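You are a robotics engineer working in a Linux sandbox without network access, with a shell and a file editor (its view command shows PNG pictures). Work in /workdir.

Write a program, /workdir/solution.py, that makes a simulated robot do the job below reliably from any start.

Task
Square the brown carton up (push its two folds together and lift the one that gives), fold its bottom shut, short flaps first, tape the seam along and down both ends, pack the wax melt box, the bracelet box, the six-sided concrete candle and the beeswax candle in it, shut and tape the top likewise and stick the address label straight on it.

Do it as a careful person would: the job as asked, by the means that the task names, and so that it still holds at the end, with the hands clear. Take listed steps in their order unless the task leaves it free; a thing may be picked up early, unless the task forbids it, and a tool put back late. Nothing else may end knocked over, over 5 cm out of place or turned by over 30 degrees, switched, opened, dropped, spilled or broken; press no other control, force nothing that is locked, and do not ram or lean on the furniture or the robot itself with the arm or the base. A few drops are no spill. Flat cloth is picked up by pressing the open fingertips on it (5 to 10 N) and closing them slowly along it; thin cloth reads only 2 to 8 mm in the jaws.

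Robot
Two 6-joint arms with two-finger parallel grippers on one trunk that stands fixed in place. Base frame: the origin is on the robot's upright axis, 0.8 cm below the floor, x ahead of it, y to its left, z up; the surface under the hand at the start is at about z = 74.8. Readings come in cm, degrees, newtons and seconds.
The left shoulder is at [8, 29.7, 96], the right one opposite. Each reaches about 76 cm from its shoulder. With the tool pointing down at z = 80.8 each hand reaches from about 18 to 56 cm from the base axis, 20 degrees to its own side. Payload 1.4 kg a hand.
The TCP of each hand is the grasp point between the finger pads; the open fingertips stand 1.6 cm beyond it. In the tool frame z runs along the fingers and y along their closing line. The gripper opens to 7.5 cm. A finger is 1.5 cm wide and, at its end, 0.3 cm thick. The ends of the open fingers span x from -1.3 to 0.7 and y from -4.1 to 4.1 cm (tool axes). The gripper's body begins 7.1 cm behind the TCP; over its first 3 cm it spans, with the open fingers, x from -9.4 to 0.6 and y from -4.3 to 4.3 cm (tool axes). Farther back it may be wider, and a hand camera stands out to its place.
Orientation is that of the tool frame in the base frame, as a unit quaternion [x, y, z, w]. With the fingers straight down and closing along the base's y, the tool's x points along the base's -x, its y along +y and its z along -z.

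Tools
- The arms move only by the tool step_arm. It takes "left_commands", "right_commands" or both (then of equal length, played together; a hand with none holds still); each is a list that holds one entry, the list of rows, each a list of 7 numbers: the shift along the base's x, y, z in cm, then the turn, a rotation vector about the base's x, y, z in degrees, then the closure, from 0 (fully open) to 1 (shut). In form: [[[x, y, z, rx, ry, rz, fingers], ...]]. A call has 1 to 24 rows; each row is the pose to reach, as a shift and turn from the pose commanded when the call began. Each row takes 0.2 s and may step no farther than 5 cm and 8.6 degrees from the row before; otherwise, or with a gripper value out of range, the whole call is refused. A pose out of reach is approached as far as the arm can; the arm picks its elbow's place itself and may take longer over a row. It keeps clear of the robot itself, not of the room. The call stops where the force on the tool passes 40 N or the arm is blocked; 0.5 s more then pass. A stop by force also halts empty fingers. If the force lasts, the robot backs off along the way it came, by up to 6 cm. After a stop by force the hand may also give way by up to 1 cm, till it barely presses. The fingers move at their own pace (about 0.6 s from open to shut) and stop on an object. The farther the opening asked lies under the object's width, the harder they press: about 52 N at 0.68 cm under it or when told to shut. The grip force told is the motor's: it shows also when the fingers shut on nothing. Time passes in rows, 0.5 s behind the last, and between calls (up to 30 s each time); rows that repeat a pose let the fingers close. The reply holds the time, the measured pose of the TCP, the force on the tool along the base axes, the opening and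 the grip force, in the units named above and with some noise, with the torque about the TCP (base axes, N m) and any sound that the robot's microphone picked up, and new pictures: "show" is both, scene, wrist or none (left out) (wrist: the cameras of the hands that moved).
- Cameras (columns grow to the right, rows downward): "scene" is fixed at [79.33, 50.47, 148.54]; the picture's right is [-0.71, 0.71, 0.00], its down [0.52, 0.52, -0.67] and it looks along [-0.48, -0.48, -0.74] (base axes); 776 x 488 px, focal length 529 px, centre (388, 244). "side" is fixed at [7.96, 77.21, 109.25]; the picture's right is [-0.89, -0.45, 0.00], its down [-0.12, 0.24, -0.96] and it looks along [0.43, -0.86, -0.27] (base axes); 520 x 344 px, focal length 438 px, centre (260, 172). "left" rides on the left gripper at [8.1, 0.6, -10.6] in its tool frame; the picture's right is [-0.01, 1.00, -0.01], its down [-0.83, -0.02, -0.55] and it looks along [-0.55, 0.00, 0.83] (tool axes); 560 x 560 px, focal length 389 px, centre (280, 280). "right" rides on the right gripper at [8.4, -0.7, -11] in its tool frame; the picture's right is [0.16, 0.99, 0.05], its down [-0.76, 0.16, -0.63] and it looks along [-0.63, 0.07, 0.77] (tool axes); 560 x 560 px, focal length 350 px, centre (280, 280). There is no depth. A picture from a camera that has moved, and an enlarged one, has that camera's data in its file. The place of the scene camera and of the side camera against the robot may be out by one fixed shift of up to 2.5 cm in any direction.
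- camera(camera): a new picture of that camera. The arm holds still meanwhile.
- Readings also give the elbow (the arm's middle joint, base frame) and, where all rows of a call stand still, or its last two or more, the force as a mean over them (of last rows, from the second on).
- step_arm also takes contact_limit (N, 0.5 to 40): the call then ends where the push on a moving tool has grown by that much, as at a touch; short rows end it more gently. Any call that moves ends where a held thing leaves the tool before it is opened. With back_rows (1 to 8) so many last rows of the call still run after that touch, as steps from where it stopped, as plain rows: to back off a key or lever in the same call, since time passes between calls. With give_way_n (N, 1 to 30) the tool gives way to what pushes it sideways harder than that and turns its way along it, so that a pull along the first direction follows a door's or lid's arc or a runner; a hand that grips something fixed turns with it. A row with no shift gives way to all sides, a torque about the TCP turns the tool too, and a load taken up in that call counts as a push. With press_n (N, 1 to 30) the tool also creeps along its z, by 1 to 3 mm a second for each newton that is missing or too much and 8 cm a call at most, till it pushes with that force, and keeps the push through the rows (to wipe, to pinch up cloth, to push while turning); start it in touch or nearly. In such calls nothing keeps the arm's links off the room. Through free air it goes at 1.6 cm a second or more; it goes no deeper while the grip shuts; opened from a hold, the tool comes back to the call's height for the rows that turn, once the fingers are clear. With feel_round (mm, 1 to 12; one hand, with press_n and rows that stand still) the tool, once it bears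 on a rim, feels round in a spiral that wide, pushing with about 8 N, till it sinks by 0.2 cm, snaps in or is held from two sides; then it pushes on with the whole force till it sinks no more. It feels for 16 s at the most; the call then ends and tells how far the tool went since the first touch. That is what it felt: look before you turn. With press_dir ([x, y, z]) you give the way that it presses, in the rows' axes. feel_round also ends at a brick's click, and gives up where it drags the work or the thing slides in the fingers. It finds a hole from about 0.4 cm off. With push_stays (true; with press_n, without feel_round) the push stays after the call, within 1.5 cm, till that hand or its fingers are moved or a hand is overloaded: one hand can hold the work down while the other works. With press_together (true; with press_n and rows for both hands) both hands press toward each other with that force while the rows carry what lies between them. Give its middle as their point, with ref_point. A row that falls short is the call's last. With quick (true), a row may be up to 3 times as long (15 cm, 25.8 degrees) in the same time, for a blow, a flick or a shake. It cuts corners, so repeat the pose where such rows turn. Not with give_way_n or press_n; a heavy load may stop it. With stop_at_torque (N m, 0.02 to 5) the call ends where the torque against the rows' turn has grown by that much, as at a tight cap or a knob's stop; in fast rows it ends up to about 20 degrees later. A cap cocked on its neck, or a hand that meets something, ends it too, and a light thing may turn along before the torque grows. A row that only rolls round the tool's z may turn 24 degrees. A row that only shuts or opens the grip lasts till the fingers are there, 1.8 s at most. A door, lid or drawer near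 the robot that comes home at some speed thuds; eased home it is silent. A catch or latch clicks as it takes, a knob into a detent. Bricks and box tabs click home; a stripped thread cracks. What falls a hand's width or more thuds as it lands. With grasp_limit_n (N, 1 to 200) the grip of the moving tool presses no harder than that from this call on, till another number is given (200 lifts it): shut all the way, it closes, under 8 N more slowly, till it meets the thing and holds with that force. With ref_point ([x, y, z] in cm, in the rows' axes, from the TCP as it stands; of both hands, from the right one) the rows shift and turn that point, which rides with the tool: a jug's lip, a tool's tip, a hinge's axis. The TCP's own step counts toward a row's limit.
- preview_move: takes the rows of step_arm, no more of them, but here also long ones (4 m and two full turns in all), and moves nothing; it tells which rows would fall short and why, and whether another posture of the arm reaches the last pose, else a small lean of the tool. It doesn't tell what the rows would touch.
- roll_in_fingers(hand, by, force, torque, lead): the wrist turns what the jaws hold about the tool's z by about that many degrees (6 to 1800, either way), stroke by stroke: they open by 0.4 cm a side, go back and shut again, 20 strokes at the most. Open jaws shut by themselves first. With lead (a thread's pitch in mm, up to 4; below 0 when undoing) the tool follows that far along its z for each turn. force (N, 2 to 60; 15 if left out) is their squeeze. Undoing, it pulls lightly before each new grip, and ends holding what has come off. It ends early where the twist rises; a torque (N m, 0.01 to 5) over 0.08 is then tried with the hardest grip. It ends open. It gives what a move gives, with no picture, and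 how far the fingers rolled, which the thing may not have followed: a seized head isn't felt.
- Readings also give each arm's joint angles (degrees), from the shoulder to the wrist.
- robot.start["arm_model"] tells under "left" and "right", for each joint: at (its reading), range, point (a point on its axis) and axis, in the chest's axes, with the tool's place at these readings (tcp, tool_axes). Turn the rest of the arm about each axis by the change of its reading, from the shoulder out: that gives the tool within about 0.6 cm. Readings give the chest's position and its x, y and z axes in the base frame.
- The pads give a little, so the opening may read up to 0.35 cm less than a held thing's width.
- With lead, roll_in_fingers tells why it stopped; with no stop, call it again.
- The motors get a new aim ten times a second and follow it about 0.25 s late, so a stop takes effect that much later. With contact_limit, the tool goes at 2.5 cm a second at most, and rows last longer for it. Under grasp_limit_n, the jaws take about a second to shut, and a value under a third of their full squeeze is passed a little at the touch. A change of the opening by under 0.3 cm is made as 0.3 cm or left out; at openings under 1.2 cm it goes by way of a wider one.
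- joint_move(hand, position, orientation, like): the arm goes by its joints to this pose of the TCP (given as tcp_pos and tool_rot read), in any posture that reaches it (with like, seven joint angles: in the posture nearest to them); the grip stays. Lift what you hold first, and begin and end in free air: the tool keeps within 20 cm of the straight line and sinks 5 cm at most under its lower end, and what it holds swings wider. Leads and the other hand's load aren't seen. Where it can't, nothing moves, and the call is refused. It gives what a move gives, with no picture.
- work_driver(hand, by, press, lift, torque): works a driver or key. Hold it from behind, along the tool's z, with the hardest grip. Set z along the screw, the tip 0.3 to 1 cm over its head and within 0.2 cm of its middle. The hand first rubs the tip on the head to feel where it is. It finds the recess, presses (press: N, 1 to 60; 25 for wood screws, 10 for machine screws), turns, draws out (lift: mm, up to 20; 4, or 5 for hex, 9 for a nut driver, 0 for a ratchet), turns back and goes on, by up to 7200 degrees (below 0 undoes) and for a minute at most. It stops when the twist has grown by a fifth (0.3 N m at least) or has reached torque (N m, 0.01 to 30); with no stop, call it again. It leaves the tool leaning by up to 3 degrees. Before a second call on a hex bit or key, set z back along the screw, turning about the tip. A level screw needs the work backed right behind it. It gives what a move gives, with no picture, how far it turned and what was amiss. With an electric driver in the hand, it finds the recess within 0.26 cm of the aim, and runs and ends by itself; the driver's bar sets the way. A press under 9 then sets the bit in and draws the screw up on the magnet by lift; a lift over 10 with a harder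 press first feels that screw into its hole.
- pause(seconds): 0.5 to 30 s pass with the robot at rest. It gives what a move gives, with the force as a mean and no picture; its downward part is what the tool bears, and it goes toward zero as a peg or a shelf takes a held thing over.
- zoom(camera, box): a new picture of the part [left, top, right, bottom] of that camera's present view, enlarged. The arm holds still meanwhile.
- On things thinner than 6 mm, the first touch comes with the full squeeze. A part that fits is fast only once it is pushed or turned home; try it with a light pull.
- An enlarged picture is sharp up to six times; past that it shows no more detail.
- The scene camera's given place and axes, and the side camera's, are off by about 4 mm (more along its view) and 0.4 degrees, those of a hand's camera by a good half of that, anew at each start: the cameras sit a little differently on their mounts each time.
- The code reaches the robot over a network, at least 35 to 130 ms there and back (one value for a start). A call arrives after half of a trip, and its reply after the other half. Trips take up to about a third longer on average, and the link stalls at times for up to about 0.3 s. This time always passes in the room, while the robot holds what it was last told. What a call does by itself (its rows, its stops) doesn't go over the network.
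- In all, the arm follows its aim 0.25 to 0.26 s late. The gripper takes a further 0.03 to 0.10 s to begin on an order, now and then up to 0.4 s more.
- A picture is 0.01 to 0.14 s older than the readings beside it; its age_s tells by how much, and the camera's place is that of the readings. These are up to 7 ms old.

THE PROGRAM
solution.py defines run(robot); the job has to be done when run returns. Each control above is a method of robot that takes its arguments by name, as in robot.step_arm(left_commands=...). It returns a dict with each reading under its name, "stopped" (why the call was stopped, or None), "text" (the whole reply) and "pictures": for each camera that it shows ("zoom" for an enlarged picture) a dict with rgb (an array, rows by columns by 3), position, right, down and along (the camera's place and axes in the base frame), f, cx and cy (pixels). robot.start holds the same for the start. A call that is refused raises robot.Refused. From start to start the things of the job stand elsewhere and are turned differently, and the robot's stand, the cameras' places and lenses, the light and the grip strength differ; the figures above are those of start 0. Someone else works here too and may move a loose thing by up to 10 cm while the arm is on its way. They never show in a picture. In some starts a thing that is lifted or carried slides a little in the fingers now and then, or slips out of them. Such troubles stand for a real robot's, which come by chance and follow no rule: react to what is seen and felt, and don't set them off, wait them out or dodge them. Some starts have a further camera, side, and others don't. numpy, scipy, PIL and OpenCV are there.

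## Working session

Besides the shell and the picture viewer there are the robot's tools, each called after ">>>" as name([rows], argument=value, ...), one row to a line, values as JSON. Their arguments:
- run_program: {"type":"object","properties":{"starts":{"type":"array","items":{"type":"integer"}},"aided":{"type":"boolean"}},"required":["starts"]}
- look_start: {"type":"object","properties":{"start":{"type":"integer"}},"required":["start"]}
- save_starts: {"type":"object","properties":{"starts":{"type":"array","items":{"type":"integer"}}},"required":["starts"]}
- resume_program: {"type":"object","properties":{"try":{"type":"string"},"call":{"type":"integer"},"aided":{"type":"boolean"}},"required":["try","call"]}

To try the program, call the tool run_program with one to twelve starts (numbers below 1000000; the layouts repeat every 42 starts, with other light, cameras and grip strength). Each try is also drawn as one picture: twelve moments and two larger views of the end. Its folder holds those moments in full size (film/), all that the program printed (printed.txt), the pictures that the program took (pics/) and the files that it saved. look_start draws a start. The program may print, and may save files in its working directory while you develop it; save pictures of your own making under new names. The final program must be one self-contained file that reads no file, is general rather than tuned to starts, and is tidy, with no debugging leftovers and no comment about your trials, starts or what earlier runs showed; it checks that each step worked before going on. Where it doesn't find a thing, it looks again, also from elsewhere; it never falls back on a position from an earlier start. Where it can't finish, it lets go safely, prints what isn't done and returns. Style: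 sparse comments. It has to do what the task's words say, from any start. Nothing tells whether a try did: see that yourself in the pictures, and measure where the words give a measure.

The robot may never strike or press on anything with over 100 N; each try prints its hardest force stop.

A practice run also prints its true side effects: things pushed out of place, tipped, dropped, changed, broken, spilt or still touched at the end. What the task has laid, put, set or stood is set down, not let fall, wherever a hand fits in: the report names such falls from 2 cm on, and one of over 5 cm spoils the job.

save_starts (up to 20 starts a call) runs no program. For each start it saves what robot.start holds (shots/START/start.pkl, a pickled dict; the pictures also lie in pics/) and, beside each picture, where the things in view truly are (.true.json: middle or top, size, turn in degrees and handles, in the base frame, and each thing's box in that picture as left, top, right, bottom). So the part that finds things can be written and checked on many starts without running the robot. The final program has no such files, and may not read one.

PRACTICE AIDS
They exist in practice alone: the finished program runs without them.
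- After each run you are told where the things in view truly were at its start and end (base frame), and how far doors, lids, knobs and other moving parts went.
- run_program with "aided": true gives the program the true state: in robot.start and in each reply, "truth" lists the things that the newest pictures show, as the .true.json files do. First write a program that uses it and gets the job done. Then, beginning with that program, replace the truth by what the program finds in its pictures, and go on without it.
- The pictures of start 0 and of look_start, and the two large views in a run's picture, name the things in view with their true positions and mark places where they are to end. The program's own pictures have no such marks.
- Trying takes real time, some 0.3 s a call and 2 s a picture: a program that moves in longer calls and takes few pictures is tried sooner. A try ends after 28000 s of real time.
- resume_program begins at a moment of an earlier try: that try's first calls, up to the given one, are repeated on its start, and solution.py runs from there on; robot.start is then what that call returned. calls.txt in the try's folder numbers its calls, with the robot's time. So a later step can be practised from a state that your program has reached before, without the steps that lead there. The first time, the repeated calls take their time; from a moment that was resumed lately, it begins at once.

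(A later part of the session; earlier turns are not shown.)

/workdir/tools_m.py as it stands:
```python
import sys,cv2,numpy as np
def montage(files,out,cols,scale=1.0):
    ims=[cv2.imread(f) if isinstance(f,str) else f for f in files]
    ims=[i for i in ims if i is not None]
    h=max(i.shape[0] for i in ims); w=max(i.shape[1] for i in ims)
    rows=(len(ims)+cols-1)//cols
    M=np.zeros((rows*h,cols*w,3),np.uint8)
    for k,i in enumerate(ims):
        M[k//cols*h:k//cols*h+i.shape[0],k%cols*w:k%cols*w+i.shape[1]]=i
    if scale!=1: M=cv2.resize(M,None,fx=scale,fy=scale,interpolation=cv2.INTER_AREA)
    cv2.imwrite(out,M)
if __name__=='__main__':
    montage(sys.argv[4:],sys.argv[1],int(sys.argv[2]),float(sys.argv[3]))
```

View /workdir/view/a.png

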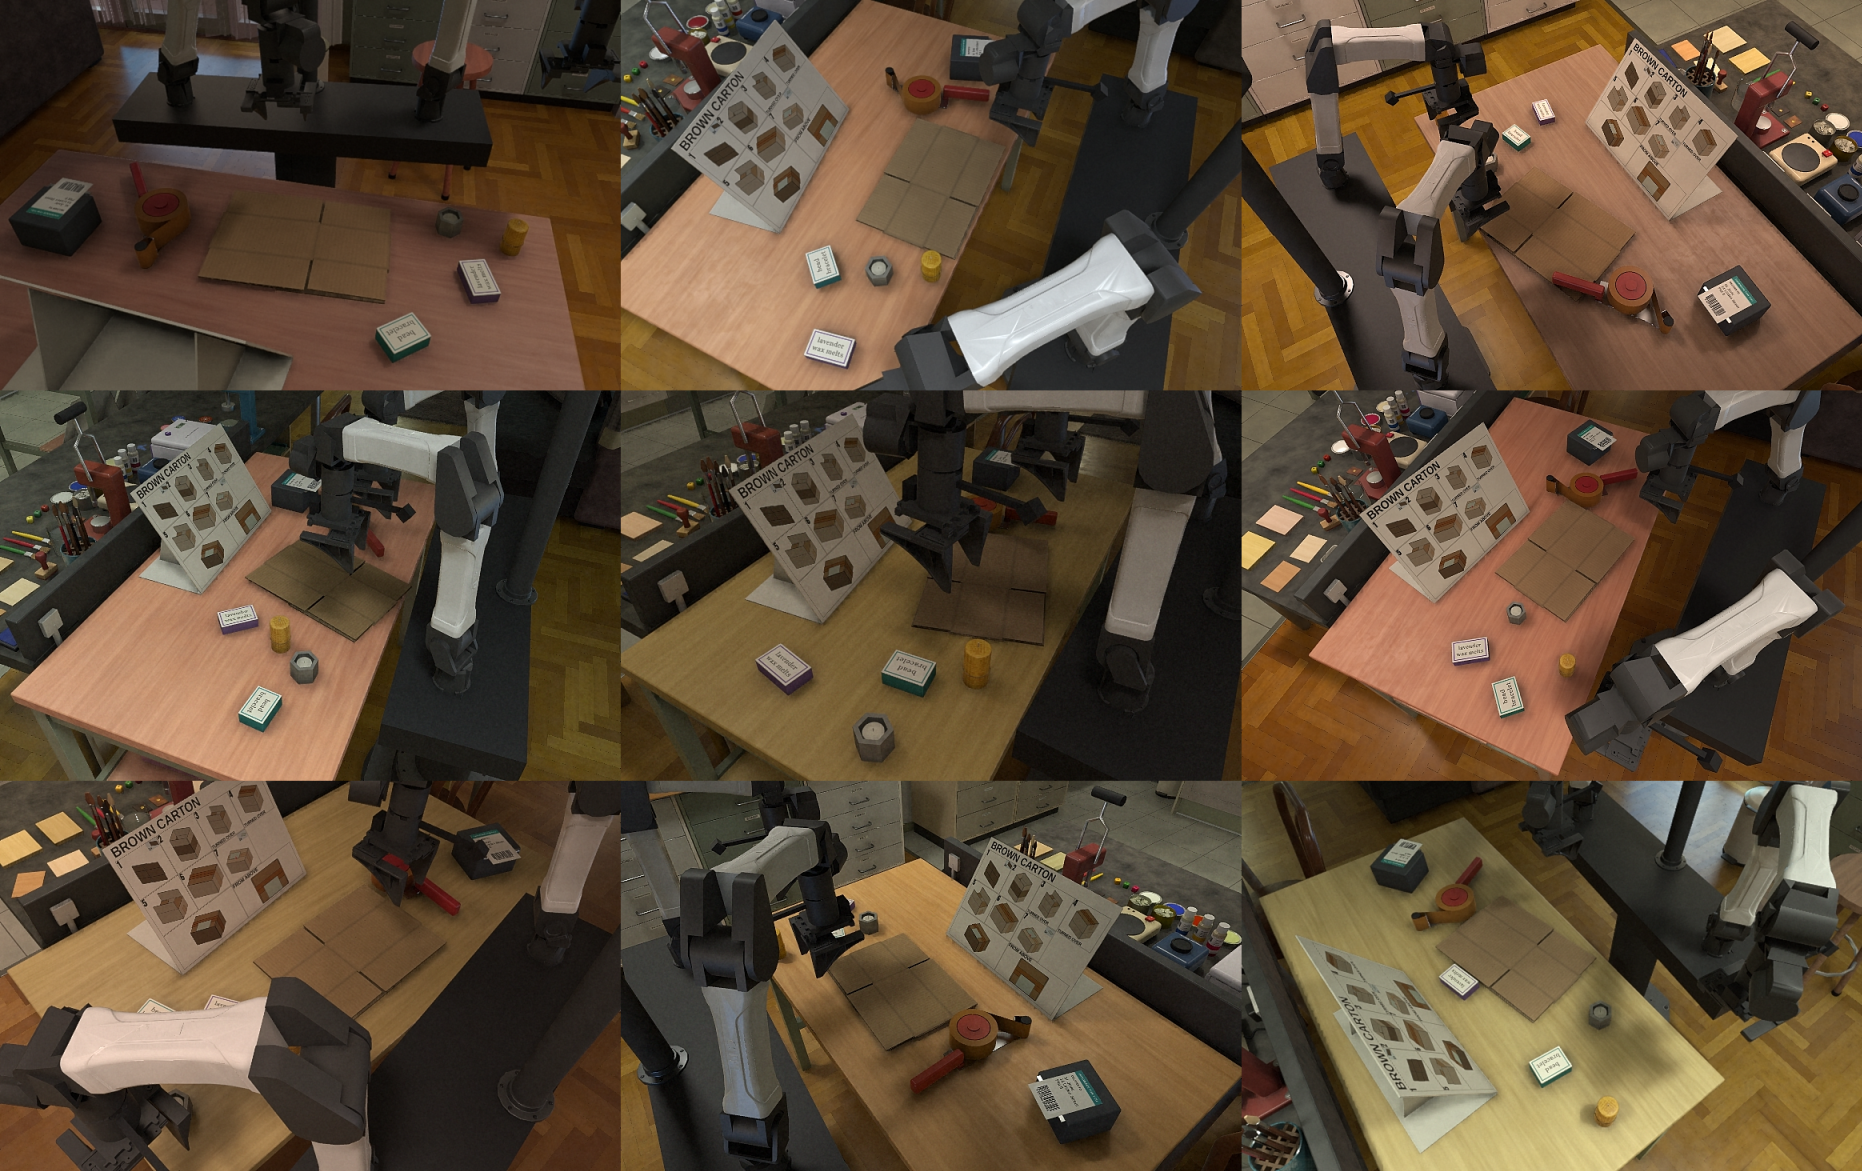

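```bash
cd /workdir; cat > solution.py <<'E'
import numpy as np, cv2, json
def run(robot):
    def z(name,cam,box):
        r=robot.zoom(camera=cam,box=box)
        p=r['pictures']['zoom']
        print(name,p['rgb'].shape,p['f'],p['cx'],p['cy'],r['time_s'])
        cv2.imwrite(name+'.png',p['rgb'][...,::-1])
    z('card','scene',[380,30,680,290])
    z('card1','scene',[440,60,560,200])
    z('card2','scene',[520,100,640,230])
    z('card3','scene',[420,150,600,280])
    z('gun','scene',[350,270,530,400])
    z('lab','scene',[500,340,640,460])
    z('cart','scene',[230,180,460,350])
    print(json.dumps(robot.start.get('truth')))
    print([m for m in dir(robot) if not m.startswith('_')])
E
```

```text
(no output)
```

>>> run_program(starts=[8], aided=true)

```text
start 8: the program crashed; ended at 0 s after 1 calls; force stops 0; side effects: none; picture: runs/002_start8/film.png
truly, at the start (base frame, cm): brown carton middle [48.3, 11.8, 75.0], turned -90.0 degrees; wax melt box middle [50.5, 42.8, 76.1], turned -143.0 degrees; brown carton inside top [43.5, 11.7, 82.7], turned -90.0 degrees; bracelet box middle [42.1, 31.2, 76.3], turned 163.0 degrees; six-sided concrete candle middle [53.7, 30.1, 77.1], turned 91.0 degrees; beeswax candle middle [26.6, 33.5, 78.9], turned 109.0 degrees; address label middle [56.5, -45.3, 82.3], turned -107.0 degrees; brown carton back bottom flap middle [39.2, -3.3, 75.9], turned to 0.0 degrees (shut 90.0, open 0.0); brown carton right bottom flap middle [39.5, -6.3, 75.3], turned to -0.0 degrees (shut 90.0, open 0.0); brown carton left bottom flap middle [39.5, 14.8, 75.7], turned to 0.0 degrees (shut 90.0, open 0.0); brown carton front bottom flap middle [39.1, 11.7, 75.0], turned to 0.0 degrees (shut 90.0, open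 0.0); brown carton back wall middle [48.3, -3.2, 75.9], turned to 178.0 degrees (shut 90.0, open 0.0); brown carton right wall middle [48.3, -6.3, 75.3], turned to 2.0 degrees (shut 90.0, open 0.0); brown carton left wall middle [48.3, 14.8, 75.7], turned to 2.0 degrees (shut 90.0, open 0.0); brown carton left top flap middle [57.0, 14.8, 75.7], turned to 0.0 degrees (shut 90.0, open 0.0); brown carton back top flap middle [57.4, -3.2, 75.9], turned to 0.0 degrees (shut 90.0, open 0.0)
truly, at the end (base frame, cm): brown carton middle [48.3, 11.8, 75.0], turned -90.0 degrees; wax melt box middle [50.5, 42.8, 76.1], turned -143.0 degrees; brown carton inside top [43.5, 11.7, 82.7], turned -90.0 degrees; bracelet box middle [42.1, 31.2, 76.3], turned 163.0 degrees; six-sided concrete candle middle [53.7, 30.1, 77.1], turned 91.0 degrees; beeswax candle middle [26.6, 33.5, 78.9], turned 109.0 degrees; address label middle [56.5, -45.3, 82.3], turned -107.0 degrees; brown carton back bottom flap middle [39.2, -3.3, 75.9], turned to 0.0 degrees (shut 90.0, open 0.0); brown carton right bottom flap middle [39.5, -6.3, 75.3], turned to -0.0 degrees (shut 90.0, open 0.0); brown carton left bottom flap middle [39.5, 14.8, 75.7], turned to 0.0 degrees (shut 90.0, open 0.0); brown carton front bottom flap middle [39.1, 11.7, 75.0], turned to 0.0 degrees (shut 90.0, open 0.0); brown carton back wall middle [48.3, -3.2, 75.9], turned to 178.0 degrees (shut 90.0, open 0.0); brown carton right wall middle [48.3, -6.3, 75.3], turned to 2.0 degrees (shut 90.0, open 0.0); brown carton left wall middle [48.3, 14.8, 75.7], turned to 2.0 degrees (shut 90.0, open 0.0); brown carton left top flap middle [57.0, 14.8, 75.7], turned to 0.0 degrees (shut 90.0, open 0.0); brown carton back top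 flap middle [57.4, -3.2, 75.9], turned to 0.0 degrees (shut 90.0, open 0.0)
truly, parts that move: brown carton back bottom flap turns from 90 (shut) to 0 (open) degrees: 0 at the start, 0 to 0 on the way, 0 at the end; brown carton right bottom flap turns from 90 (shut) to 0 (open) degrees: -0 at the start, -0 to -0 on the way, -0 at the end; brown carton left bottom flap turns from 90 (shut) to 0 (open) degrees: 0 at the start, 0 to 0 on the way, 0 at the end; brown carton front bottom flap turns from 90 (shut) to 0 (open) degrees: 0 at the start, 0 to 0 on the way, 0 at the end; brown carton back wall turns from 90 (shut) to 0 (open) degrees: 178 at the start, 178 to 178 on the way, 178 at the end; brown carton right wall turns from 90 (shut) to 0 (open) degrees: 2 at the start, 2 to 2 on the way, 2 at the end; brown carton left wall turns from 90 (shut) to 0 (open) degrees: 2 at the start, 2 to 2 on the way, 2 at the end; brown carton left top flap turns from 90 (shut) to 0 (open) degrees: 0 at the start, 0 to 0 on the way, 0 at the end
Traceback (most recent call last):
  File "solution.py", line 8, in run
    z('card','scene',[380,30,680,290])
    ~^^^^^^^^^^^^^^^^^^^^^^^^^^^^^^^^^
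  File "solution.py", line 6, in z
    print(name,p['rgb'].shape,p['f'],p['cx'],p['cy'],r['time_s'])
                                                     ~^^^^^^^^^^
KeyError: 'time_s'
```

```bash
cd /workdir; sed -i "s/,r\['time_s'\])/,r['text'])/" solution.py; ls -R runs
```

```text
runs:
002_start8

runs/002_start8:
calls.txt
film
film.png
pics
printed.txt
solution.py

runs/002_start8/film:
00_0s.png
01_0s.png
02_0s.png
03_0s.png
04_0s.png
05_0s.png
06_0s.png
07_0s.png
08_0s.png
09_0s.png
10_0s.png
11_0s.png

runs/002_start8/pics:
000_left.json
000_left.png
000_right.json
000_right.png
000_scene.json
000_scene.png
000_side.json
000_side.png
001_zoom.json
001_zoom.png
```

>>> run_program(starts=[8], aided=true)

```text
start 8: the program ran to its end; ended at 1 s after 7 calls; force stops 0; side effects: none; picture: runs/003_start8/film.png
truly, at the start (base frame, cm): brown carton middle [48.3, 11.8, 75.0], turned -90.0 degrees; wax melt box middle [50.5, 42.8, 76.1], turned -143.0 degrees; brown carton inside top [43.5, 11.7, 82.7], turned -90.0 degrees; bracelet box middle [42.1, 31.2, 76.3], turned 163.0 degrees; six-sided concrete candle middle [53.7, 30.1, 77.1], turned 91.0 degrees; beeswax candle middle [26.6, 33.5, 78.9], turned 109.0 degrees; address label middle [56.5, -45.3, 82.3], turned -107.0 degrees; brown carton back bottom flap middle [39.2, -3.3, 75.9], turned to 0.0 degrees (shut 90.0, open 0.0); brown carton right bottom flap middle [39.5, -6.3, 75.3], turned to -0.0 degrees (shut 90.0, open 0.0); brown carton left bottom flap middle [39.5, 14.8, 75.7], turned to 0.0 degrees (shut 90.0, open 0.0); brown carton front bottom flap middle [39.1, 11.7, 75.0], turned to 0.0 degrees (shut 90.0, open 0.0); brown carton back wall middle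 [48.3, -3.2, 75.9], turned to 178.0 degrees (shut 90.0, open 0.0); brown carton right wall middle [48.3, -6.3, 75.3], turned to 2.0 degrees (shut 90.0, open 0.0); brown carton left wall middle [48.3, 14.8, 75.7], turned to 2.0 degrees (shut 90.0, open 0.0); brown carton left top flap middle [57.0, 14.8, 75.7], turned to 0.0 degrees (shut 90.0, open 0.0); brown carton back top flap middle [57.4, -3.2, 75.9], turned to 0.0 degrees (shut 90.0, open 0.0)
truly, at the end (base frame, cm): brown carton middle [48.3, 11.8, 75.0], turned -90.0 degrees; wax melt box middle [50.5, 42.8, 76.1], turned -143.0 degrees; brown carton inside top [43.5, 11.7, 82.7], turned -90.0 degrees; bracelet box middle [42.1, 31.2, 76.3], turned 163.0 degrees; six-sided concrete candle middle [53.7, 30.1, 77.1], turned 91.0 degrees; beeswax candle middle [26.6, 33.5, 78.9], turned 109.0 degrees; address label middle [56.5, -45.3, 82.3], turned -107.0 degrees; brown carton back bottom flap middle [39.2, -3.3, 75.9], turned to 0.0 degrees (shut 90.0, open 0.0); brown carton right bottom flap middle [39.5, -6.3, 75.3], turned to -0.0 degrees (shut 90.0, open 0.0); brown carton left bottom flap middle [39.5, 14.8, 75.7], turned to 0.0 degrees (shut 90.0, open 0.0); brown carton front bottom flap middle [39.1, 11.7, 75.0], turned to 0.0 degrees (shut 90.0, open 0.0); brown carton back wall middle [48.3, -3.2, 75.9], turned to 178.0 degrees (shut 90.0, open 0.0); brown carton right wall middle [48.3, -6.3, 75.3], turned to 2.0 degrees (shut 90.0, open 0.0); brown carton left wall middle [48.3, 14.8, 75.7], turned to 2.0 degrees (shut 90.0, open 0.0); brown carton left top flap middle [57.0, 14.8, 75.7], turned to 0.0 degrees (shut 90.0, open 0.0); brown carton back top flap middle [57.4, -3.2, 75.9], turned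 to 0.0 degrees (shut 90.0, open 0.0)
truly, parts that move: brown carton back bottom flap turns from 90 (shut) to 0 (open) degrees: 0 at the start, 0 to 0 on the way, 0 at the end; brown carton right bottom flap turns from 90 (shut) to 0 (open) degrees: -0 at the start, -0 to -0 on the way, -0 at the end; brown carton left bottom flap turns from 90 (shut) to 0 (open) degrees: 0 at the start, 0 to 0 on the way, 0 at the end; brown carton front bottom flap turns from 90 (shut) to 0 (open) degrees: 0 at the start, 0 to 0 on the way, 0 at the end; brown carton back wall turns from 90 (shut) to 0 (open) degrees: 178 at the start, 178 to 178 on the way, 178 at the end; brown carton right wall turns from 90 (shut) to 0 (open) degrees: 2 at the start, 2 to 2 on the way, 2 at the end; brown carton left wall turns from 90 (shut) to 0 (open) degrees: 2 at the start, 2 to 2 on the way, 2 at the end; brown carton left top flap turns from 90 (shut) to 0 (open) degrees: 0 at the start, 0 to 0 on the way, 0 at the end
me": "brown carton inside", "top": [43.5, 11.7, 82.7], "size": [19.8, 13.8], "yaw": -90.0}, {"name": "bracelet box", "centre": [42.1, 31.2, 76.3], "size": [7.4, 5.4, 2.9], "yaw": 163.0, "tilt": 0, "foot_top_z": [74.8, 77.8]}, {"name": "six-sided concrete candle", "centre": [53.7, 30.1, 77.1], "size": [5.3, 6.1, 4.6], "yaw": 91.0, "tilt": 0, "foot_top_z": [74.8, 79.4]}, {"name": "beeswax candle", "centre": [26.6, 33.5, 78.9], "size": [4.5, 4.5, 8.1], "yaw": 109.0, "tilt": 0, "foot_top_z": [74.8, 82.9]}, {"name": "address label", "centre": [56.5, -45.3, 82.3], "size": [7.6, 11.4, 0.0], "yaw": -107.0, "tilt": 0, "foot_top_z": [82.3, 82.4]}, {"name": "brown carton back bottom flap", "centre": [39.2, -3.3, 75.9], "handles": [[36.2, -6.7, 75.9]], "moves": "turns", "axis": [0.0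, -1.0, 0.0], "pivot": [43.0, -3.2, 75.9], "now": 0.0, "shut_open": [90.0, 0.0]}, {"name": "brown carton right bottom flap", "centre": [39.5, -6.3, 75.3], "handles": [[36.6, -3.9, 75.2]], "moves": "turns", "axis": [0.0, 1.0, -0.03], "pivot": [43.4, -6.3, 75.3], "now": -0.0, "shut_open": [90.0, 0.0]}, {"name": "brown carton left bottom flap", "centre": [39.5, 14.8, 75.7], "handles": [[36.5, 12.3, 75.7]], "moves": "turns", "axis": [0.0, -1.0, 0.03], "pivot": [43.3, 14.8, 75.7], "now": 0.0, "shut_open": [90.0, 0.0]}, {"name": "brown carton front bottom flap", "centre": [39.1, 11.7, 75.0], "handles": [[36.1, 15.1, 75.0]], "moves": "turns", "axis": [0.0, 1.0, 0.0], "pivot": [42.9, 11.7, 75.0], "now": 0.0, "shut_open": [90.0, 0.0]}, {"name": "brown carton back wall", "centre": [48.3, -3.2, 75.9], "moves": "turns", "axis": [-1.0, 0.0, 0.0], "pivot": [48.3, -13.7, 75.7], "now": 178.0, "shut_open": [90.0, 0.0]}, {"name": "brown carton right wall", "centre": [48.3, -6.3, 75.3], "moves": "turns", "axis": [-1.0, 0.0, 0.0], "pivot": [48.3, 1.3, 75.2], "now": 2.0, "shut_open": [90.0, 0.0]}, {"name": "brown carton left wall", "centre": [48.3, 14.8, 75.7], "moves": "turns", "axis": [-1.0, 0.0, 0.0], "pivot": [48.3, 7.3, 75.7], "now": 2.0, "shut_open": [90.0, 0.0]}, {"name": "brown carton left top flap", "centre": [57.0, 14.8, 75.7], "handles": [[60.0, 14.8, 75.7]], "moves": "turns", "axis": [0.0, 1.0, -0.03], "pivot": [53.2, 14.8, 75.7], "now": 0.0, "shut_open": [90.0, 0.0]}, {"name": "brown carton back top flap", "centre": [57.4, -3.2, 75.9], "handles": [[60.4, -3.2, 75.9]], "moves": "turns", "axis": [0.0, 1.0, 0.0], "pivot": [53.6, -3.2, 75.9], "now": 0.0, "shut_open": [90.0, 0.0]}]
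['Refused', 'start']
```

```bash
cd /workdir; head -c 1200 runs/003_start8/printed.txt; ls runs/003_start8; cat runs/003_start8/calls.txt
```

```text
card (488, 776, 3) 1023.5 121.5 401.7 1.88 times; it has an f, cx and cy of its own
card1 (488, 776, 3) 1900.8 -2.4 641.4 3.49 times; it has an f, cx and cy of its own
card2 (488, 776, 3) 2047.0 -332.7 540.6 3.75 times; it has an f, cx and cy of its own
card3 (488, 776, 3) 2047.0 -70.0 352.9 3.75 times; it has an f, cx and cy of its own
gun (488, 776, 3) 2047.0 192.8 -97.6 3.75 times; it has an f, cx and cy of its own
lab (488, 776, 3) 2217.6 -352.1 -390.4 4.07 times; it has an f, cx and cy of its own
cart (488, 776, 3) 1565.3 511.4 183.7 2.87 times; it has an f, cx and cy of its own
[{"name": "brown carton", "centre": [48.3, 11.8, 75.0], "size": [21.0, 10.6, 0.4], "yaw": -90.0, "tilt": 0, "foot_top_z": [74.8, 75.2]}, {"name": "wax melt box", "centre": [50.5, 42.8, 76.1], "size": [8.3, 5.1, 2.5], "yaw": -143.0, "tilt": 0, "foot_top_z": [74.8, 77.4]}, {"name": "brown carton inside", "top": [43.5, 11.7, 82.7], "size": [19.8, 13.8], "yaw": -90.0}, {"name": "bracelet box", "centre": [42.1, 31.2, 76.3], "size": [7.4, 5.4, 2.9], "yaw": 163.0, "tilt": 0, "foot_top_z": [74.8, 77.8]}, {"name": "six-sided concrete candle", "centre": [53.7, 30.1, 77.1], "size": [5.3, 6.1, 4.6], "yaw": 91.0, "calls.txt
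card.png
card1.png
card2.png
card3.png
cart.png
film
film.png
gun.png
lab.png
pics
printed.txt
solution.py
1 0.1 s zoom
2 0.2 s zoom
3 0.4 s zoom
4 0.5 s zoom
5 0.6 s zoom
6 0.7 s zoom
7 0.9 s zoom
```

View /workdir/runs/003_start8/pics/001_zoom.png

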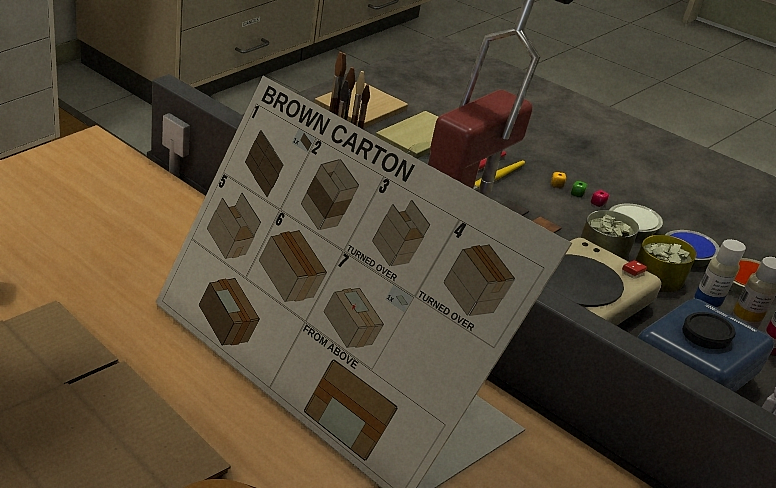

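View /workdir/runs/003_start8/pics/005_zoom.png

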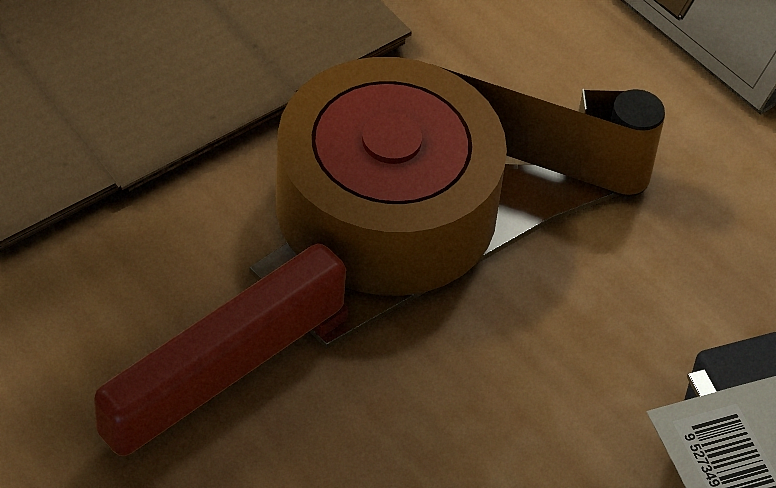

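View /workdir/runs/003_start8/pics/006_zoom.png

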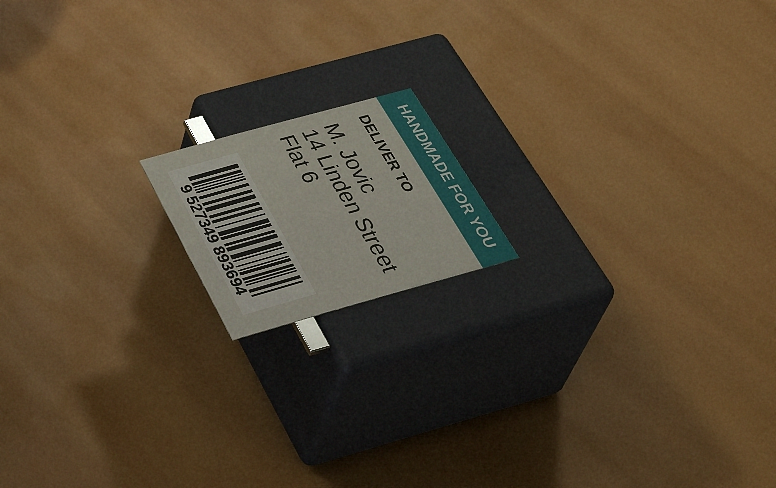

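```bash
mkdir -p /workdir/dev && cd /workdir/dev && cat > base0.py <<'E'
import numpy as np, cv2, json, pickle, time
from scipy.spatial.transform import Rotation as Rot, Slerp
np.set_printoptions(precision=2,suppress=True,linewidth=200)
A=lambda *a: np.array(a if len(a)>1 else a[0],float)
def unit(v): v=np.asarray(v,float); return v/np.linalg.norm(v)
def rot(axis,deg): return Rot.from_rotvec(unit(axis)*np.radians(deg)).as_matrix()
def rv(R): return np.degrees(Rot.from_matrix(R).as_rotvec())
def frame(z,y):
    z=unit(z); y=unit(A(y)-z*np.dot(y,z)); return np.column_stack([np.cross(y,z),y,z])
DOWN=frame([0,0,-1],[0,1,0])
X,Y,Z=np.eye(3)
class Bot:
    def __init__(s,robot,cmd=None):
        s.r=robot; s.last=robot.start; s.n=0
        s.cmd=cmd or {h:[A(s.last[h+'_tcp_pos']),Rot.from_quat(s.last[h+'_tool_rot']).as_matrix(),0.0] for h in('left','right')}
        s.truth={t['name']:t for t in s.last.get('truth',[])}
    def call(s,name,**k):
        r=getattr(s.r,name)(**k); s.n+=1
        if 'left_tcp_pos' in r or 'right_tcp_pos' in r: s.last={**s.last,**r}
        for t in r.get('truth',[]): s.truth[t['name']]=t
        return r
    def pos(s,h): return A(s.last[h+'_tcp_pos'])
    def R(s,h): return Rot.from_quat(s.last[h+'_tool_rot']).as_matrix()
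    def go(s,left=None,right=None,v=3.0,w=7.0,hold=0,**k):
        # left/right: list of (p,R,g) waypoints, same count
        W={h:x for h,x in(('left',left),('right',right)) if x is not None}
        W={h:([x] if isinstance(x,tuple) else x) for h,x in W.items()}
        cur={h:list(s.cmd[h]) for h in W}; rows={h:[] for h in W}
        for i in range(len(next(iter(W.values())))):
            tg={h:[cur[h][j] if W[h][i][j] is None else (A(W[h][i][j]) if j<2 else W[h][i][j]) for j in range(3)] for h in W}
            n=max(1,*[int(np.ceil(max(np.linalg.norm(tg[h][0]-cur[h][0])/v,np.linalg.norm(rv(tg[h][1]@cur[h][1].T))/w)-1e-6)) for h in W])
            for h in W:
                d=rv(tg[h][1]@cur[h][1].T)
                for j in range(1,n+1):
                    f=j/n
                    rows[h].append((cur[h][0]+f*(tg[h][0]-cur[h][0]),Rot.from_rotvec(np.radians(d*f)).as_matrix()@cur[h][1],tg[h][2]))
            cur=tg
        for h in W: rows[h]+=[rows[h][-1]]*hold
        N=len(next(iter(rows.values())))
        for a in range(0,N,24):
            kw={h+'_commands':[[[*map(float,p-s.cmd[h][0]),*map(float,rv(R@s.cmd[h][1].T)),float(g)] for p,R,g in rows[h][a:a+24]]] for h in W}
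            kk=dict(k)
            if a+24<N: kk.pop('show',None)
            r=s.call('step_arm',**kw,**kk)
            for h in W: s.cmd[h]=list(rows[h][a:a+24][-1])
            if r['stopped']:
                print('STOPPED',r['stopped'])
                for h in W: s.cmd[h]=[s.pos(h),s.R(h),s.cmd[h][2]]
                break
        return r
    def rep(s,tag='',hs=('left','right')):
        for h in hs:
            print(s.n,tag,h[0],'p',s.pos(h),'e',s.pos(h)-s.cmd[h][0],'er',rv(s.R(h)@s.cmd[h][1].T).round(1),'F',A(s.last[h+'_contact_force']),'w',s.last[h+'_grip_width'],s.last[h+'_grip_force'],'q',A(s.last[h+'_joint angles'])[[0,1,3,4,5,6]].round(0))
    def pic(s,cam,name=None,box=None):
        r=s.call('zoom',camera=cam,box=box) if box is not None else s.call('camera',camera=cam)
        p=next(iter(r['pictures'].values()))
        if name: cv2.imwrite(name+'.png',p['rgb'][...,::-1])
        return p
    def zoom_at(s,cam,P,half,name):
        p=s.r.start['pictures'][cam] if cam in s.r.start.get('pictures',{}) else s.cams[cam]
        u,v=proj(p,P); d=np.dot(A(P)-p['position'],p['along']); r=half*p['f']/d
        return s.pic(cam,name,[max(0,int(u-r)),max(0,int(v-r*.63)),int(min(2*p['cx'],u+r)),int(min(2*p['cy'],v+r*.63))])
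def proj(p,P):
    d=np.asarray(P,float)-p['position']; z=d@p['along']
    return np.stack([p['cx']+p['f']*(d@p['right'])/z,p['cy']+p['f']*(d@p['down'])/z],-1)
def ray(p,uv):
    uv=np.asarray(uv,float)
    return (uv[...,:1]-p['cx'])/p['f']*p['right']+(uv[...,1:]-p['cy'])/p['f']*p['down']+p['along']
def onz(p,uv,z):
    d=ray(p,uv); return p['position']+d*((z-p['position'][2])/d[...,2:])
E
cat > mk.sh <<'E'
#!/bin/bash
cd /workdir/dev; cat "$@" > ../solution.py; python3 -m py_compile ../solution.py
E
chmod +x mk.sh
cat > e1.py <<'E'
def run(robot):
    b=Bot(robot)
    T=b.truth
    print(list(T))
    g=A(T['red tape gun']['centre'])
    r=b.go(right=(g+[3,0,22],DOWN,0),hold=3,show='wrist'); print(r['text']); print({k:v for k,v in r.items() if k not in('text','pictures','truth')})
    b.rep()
    r=b.go(right=(g+[12,-3,12],DOWN,0),hold=3,show='wrist');b.rep()
    b.pic('right','gunzoom',[100,50,460,410])
    b.zoom_at('scene',g,20,'gun_scene')
    b.zoom_at('scene',g+[10,-4,0],8,'gun_scene2')
    b.zoom_at('scene',b.pos('left')+[0,0,6],20,'hand_scene')
    b.zoom_at('side',b.pos('left')+[0,0,6],20,'hand_side')
    r=b.go(right=(g+[0,0,25],DOWN,0))
    r=b.go(left=([45,10,105],rot(Y,-35)@DOWN,0),hold=3,show='wrist');b.rep()
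    b.pic('left','card',[100,0,460,360])
E
./mk.sh base0.py e1.py
```

```text
(no output)
```

>>> run_program(starts=[11], aided=true)

```text
start 11: the program ran to its end; ended at 9 s after 10 calls; force stops 0; side effects: none; picture: runs/004_start11/film.png
truly, at the start (base frame, cm): brown carton middle [43.7, 5.2, 75.1], turned -80.0 degrees; wax melt box middle [50.9, 42.6, 76.2], turned 25.0 degrees; brown carton inside top [39.1, 4.3, 82.8], turned -80.0 degrees; bracelet box middle [40.1, 33.8, 76.4], turned -14.0 degrees; six-sided concrete candle middle [49.1, 29.4, 76.9], turned 143.0 degrees; beeswax candle middle [64.2, 22.1, 78.5], turned 83.0 degrees; address label middle [34.9, -45.6, 82.4], turned -101.0 degrees; brown carton front bottom flap middle [34.8, 3.5, 75.1], turned to 0.0 degrees (shut 90.0, open 0.0); brown carton back bottom flap middle [37.5, -11.2, 76.0], turned to 0.0 degrees (shut 90.0, open 0.0); brown carton left bottom flap middle [34.6, 6.6, 75.7], turned to 0.0 degrees (shut 90.0, open 0.0); brown carton right bottom flap middle [38.4, -14.1, 75.3], turned to -0.0 degrees (shut 90.0, open 0.0); brown carton left wall middle [43.2, 8.1, 75.7], turned to 2.0 degrees (shut 90.0, open 0.0); brown carton back wall middle [46.4, -9.6, 76.0], turned to 178.0 degrees (shut 90.0, open 0.0); brown carton left top flap middle [51.8, 9.7, 75.7], turned to 0.0 degrees (shut 90.0, open 0.0); red tape gun middle [43.1, -25.4, 77.8], turned -23.0 degrees; brown carton front top flap middle [52.7, 6.8, 75.1], turned to 0.0 degrees (shut 90.0, open 0.0)
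truly, at the end (base frame, cm): wax melt box middle [50.9, 42.6, 76.2], turned 25.0 degrees; brown carton inside top [39.1, 4.3, 82.8], turned -80.0 degrees; bracelet box middle [40.1, 33.8, 76.4], turned -14.0 degrees; six-sided concrete candle middle [49.1, 29.4, 76.9], turned 143.0 degrees; beeswax candle middle [64.2, 22.1, 78.5], turned 83.0 degrees; address label middle [34.9, -45.6, 82.4], turned -101.0 degrees; red tape gun middle [43.1, -25.4, 77.8], turned -23.0 degrees; brown carton right bottom flap middle [38.4, -14.1, 75.3], turned to -0.0 degrees (shut 90.0, open 0.0); brown carton back bottom flap middle [37.5, -11.2, 76.0], turned to 0.0 degrees (shut 90.0, open 0.0); brown carton back wall middle [46.4, -9.6, 76.0], turned to 178.0 degrees (shut 90.0, open 0.0); brown carton left wall middle [43.2, 8.1, 75.7], turned to 2.0 degrees (shut 90.0, open 0.0); brown carton left top flap middle [51.8, 9.7, 75.7], turned to 0.0 degrees (shut 90.0, open 0.0); brown carton back top flap middle [55.4, -7.9, 76.0], turned to 0.0 degrees (shut 90.0, open 0.0); brown carton left bottom flap middle [34.6, 6.6, 75.7], turned to 0.0 degrees (shut 90.0, open 0.0); brown carton front top flap middle [52.7, 6.8, 75.1], turned to 0.0 degrees (shut 90.0, open 0.0); brown carton front bottom flap middle [34.8, 3.5, 75.1], turned to 0.0 degrees (shut 90.0, open 0.0)
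truly, parts that move: brown carton front bottom flap turns from 90 (shut) to 0 (open) degrees: 0 at the start, 0 to 0 on the way, 0 at the end; brown carton back bottom flap turns from 90 (shut) to 0 (open) degrees: 0 at the start, 0 to 0 on the way, 0 at the end; brown carton left bottom flap turns from 90 (shut) to 0 (open) degrees: 0 at the start, 0 to 0 on the way, 0 at the end; brown carton right bottom flap turns from 90 (shut) to 0 (open) degrees: -0 at the start, -0 to -0 on the way, -0 at the end; brown carton left wall turns from 90 (shut) to 0 (open) degrees: 2 at the start, 2 to 2 on the way, 2 at the end; brown carton back wall turns from 90 (shut) to 0 (open) degrees: 178 at the start, 178 to 178 on the way, 178 at the end; brown carton left top flap turns from 90 (shut) to 0 (open) degrees: 0 at the start, 0 to 0 on the way, 0 at the end; brown carton front top flap turns from 90 (shut) to 0 (open) degrees: 0 at the start, 0 to 0 on the way, 0 at the end
, 0.01]
left_grip_width: 7.5
left_grip_force: 0.0
left_joint angles: [12.6, 8.3, 0.0, 94.7, 76.5, 90.2, 12.2]
left_elbow: [11.71, 28.69, 122.1]
right_tcp_pos: [42.94, -19.78, 99.22]
right_tool_rot: [0.005, 0.999, 0.008, 0.031]
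right_contact_force: [-9.0, -2.4, -4.9]
right_torque: [0.04, -0.54, -0.03]
right_grip_width: 7.5
right_grip_force: 0.0
right_joint angles: [13.8, 32.9, 0.0, 58.8, 84.6, 90.1, 14.4]
right_elbow: [21.92, -26.11, 118.21]
right hand out of reach, approached as far as the arm can: row 8 (row 8: joint 4 at its end (1 is at the shoulder); short by 1.1 cm and 0.0 degrees)
right joints allow a turn about the tool's z of: [100.0, -130.0]
chest position: [-0.01, 0.01, 96.0]
chest axes: [[1.0, 0.0, 0.0], [0.0, 1.0, 0.0], [0.0, 0.0, 1.0]]
{'stopped': None, 'time_s': 2.2, 'left_tcp_pos': [32.11, 23.27, 98.37], 'left_tool_rot': [0.004, 1.0, 0.001, 0.004], 'left_contact_force': [0.1, 0.4, 0.4], 'left_torque': [0.03, 0.0, 0.01], 'left_grip_width': 7.5, 'left_grip_force': 0.0, 'left_joint angles': [12.6, 8.3, 0.0, 94.7, 76.5, 90.2, 12.2], 'left_elbow': [11.71, 28.69, 122.1], 'right_tcp_pos': [42.94, -19.78, 99.22], 'right_tool_rot': [0.005, 0.999, 0.008, 0.031], 'right_contact_force': [-9.0, -2.4, -4.9], 'right_torque': [0.04, -0.54, -0.03], 'right_grip_width': 7.5, 'right_grip_force': 0.0, 'right_joint angles': [13.8, 32.9, 0.0, 58.8, 84.6, 90.1, 14.4], 'right_elbow': [21.92, -26.11, 118.21], 'right hand out of reach, approached as far as the arm can': 'row 8 (row 8: joint 4 at its end (1 is at the shoulder); short by 1.1 cm and 0.0 degrees)', "right joints allow a turn about the tool's z of": [100.0, -130.0], 'chest position': [-0.01, 0.01, 96.0], 'chest axes': [[1.0, 0.0, 0.0], [0.0, 1.0, 0.0], [0.0, 0.0, 1.0]]}
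1  l p [32.11 23.27 98.37] e [0.01 0.   0.01] er [0. 0. 0.] F [0.1 0.4 0.4] w 7.5 0.0 q [13.  8. 95. 76. 90. 12.]
1  r p [ 42.94 -19.78  99.22] e [-3.16  5.62 -0.58] er [ 0.9 -3.6 -0.6] F [-9.  -2.4 -4.9] w 7.5 0.0 q [14. 33. 59. 85. 90. 14.]
2  l p [32.11 23.28 98.37] e [0.01 0.01 0.01] er [0. 0. 0.] F [0.4 0.2 0.6] w 7.5 0.0 q [13.  8. 95. 76. 90. 12.]
2  r p [ 51.08 -23.11  89.42] e [-4.02  5.29 -0.38] er [ 0.1 -1.5 -0.6] F [-12.5  -2.4  -2. ] w 7.5 0.0 q [ 8. 58. 38. 83. 90.  8.]
9  l p [ 44.67  10.03 104.99] e [-0.33  0.03 -0.01] er [ 0.2  0.7 -0.5] F [-7.   4.3 -4.4] w 7.5 0.1 q [ 31.  19.  70.  61. 107.  26.]
9  r p [ 41.68 -20.44  99.75] e [-1.42  4.96 -3.05] er [ 0.7 -3.   0.8] F [7.8 1.4 1.4] w 7.5 0.1 q [14. 30. 62. 85. 90. 13.]
```

```bash
cd /workdir/runs/004_start11; ls . pics; python3 ../../tools_m.py ../../view/a.png 2 1 gun_scene.png gun_scene2.png hand_scene.png hand_side.png; python3 ../../tools_m.py ../../view/b.png 2 1 pics/001_right.png pics/002_right.png gunzoom.png card.png
```

```text
.:
calls.txt
card.png
film
film.png
gun_scene.png
gun_scene2.png
gunzoom.png
hand_scene.png
hand_side.png
pics
printed.txt
solution.py

pics:
000_left.json
000_left.png
000_right.json
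000_right.png
000_scene.json
000_scene.png
000_side.json
000_side.png
001_right.json
001_right.png
002_right.json
002_right.png
003_zoom.json
003_zoom.png
004_zoom.json
004_zoom.png
005_zoom.json
005_zoom.png
006_zoom.json
006_zoom.png
007_zoom.json
007_zoom.png
010_left.json
010_left.png
011_zoom.json
011_zoom.png
```

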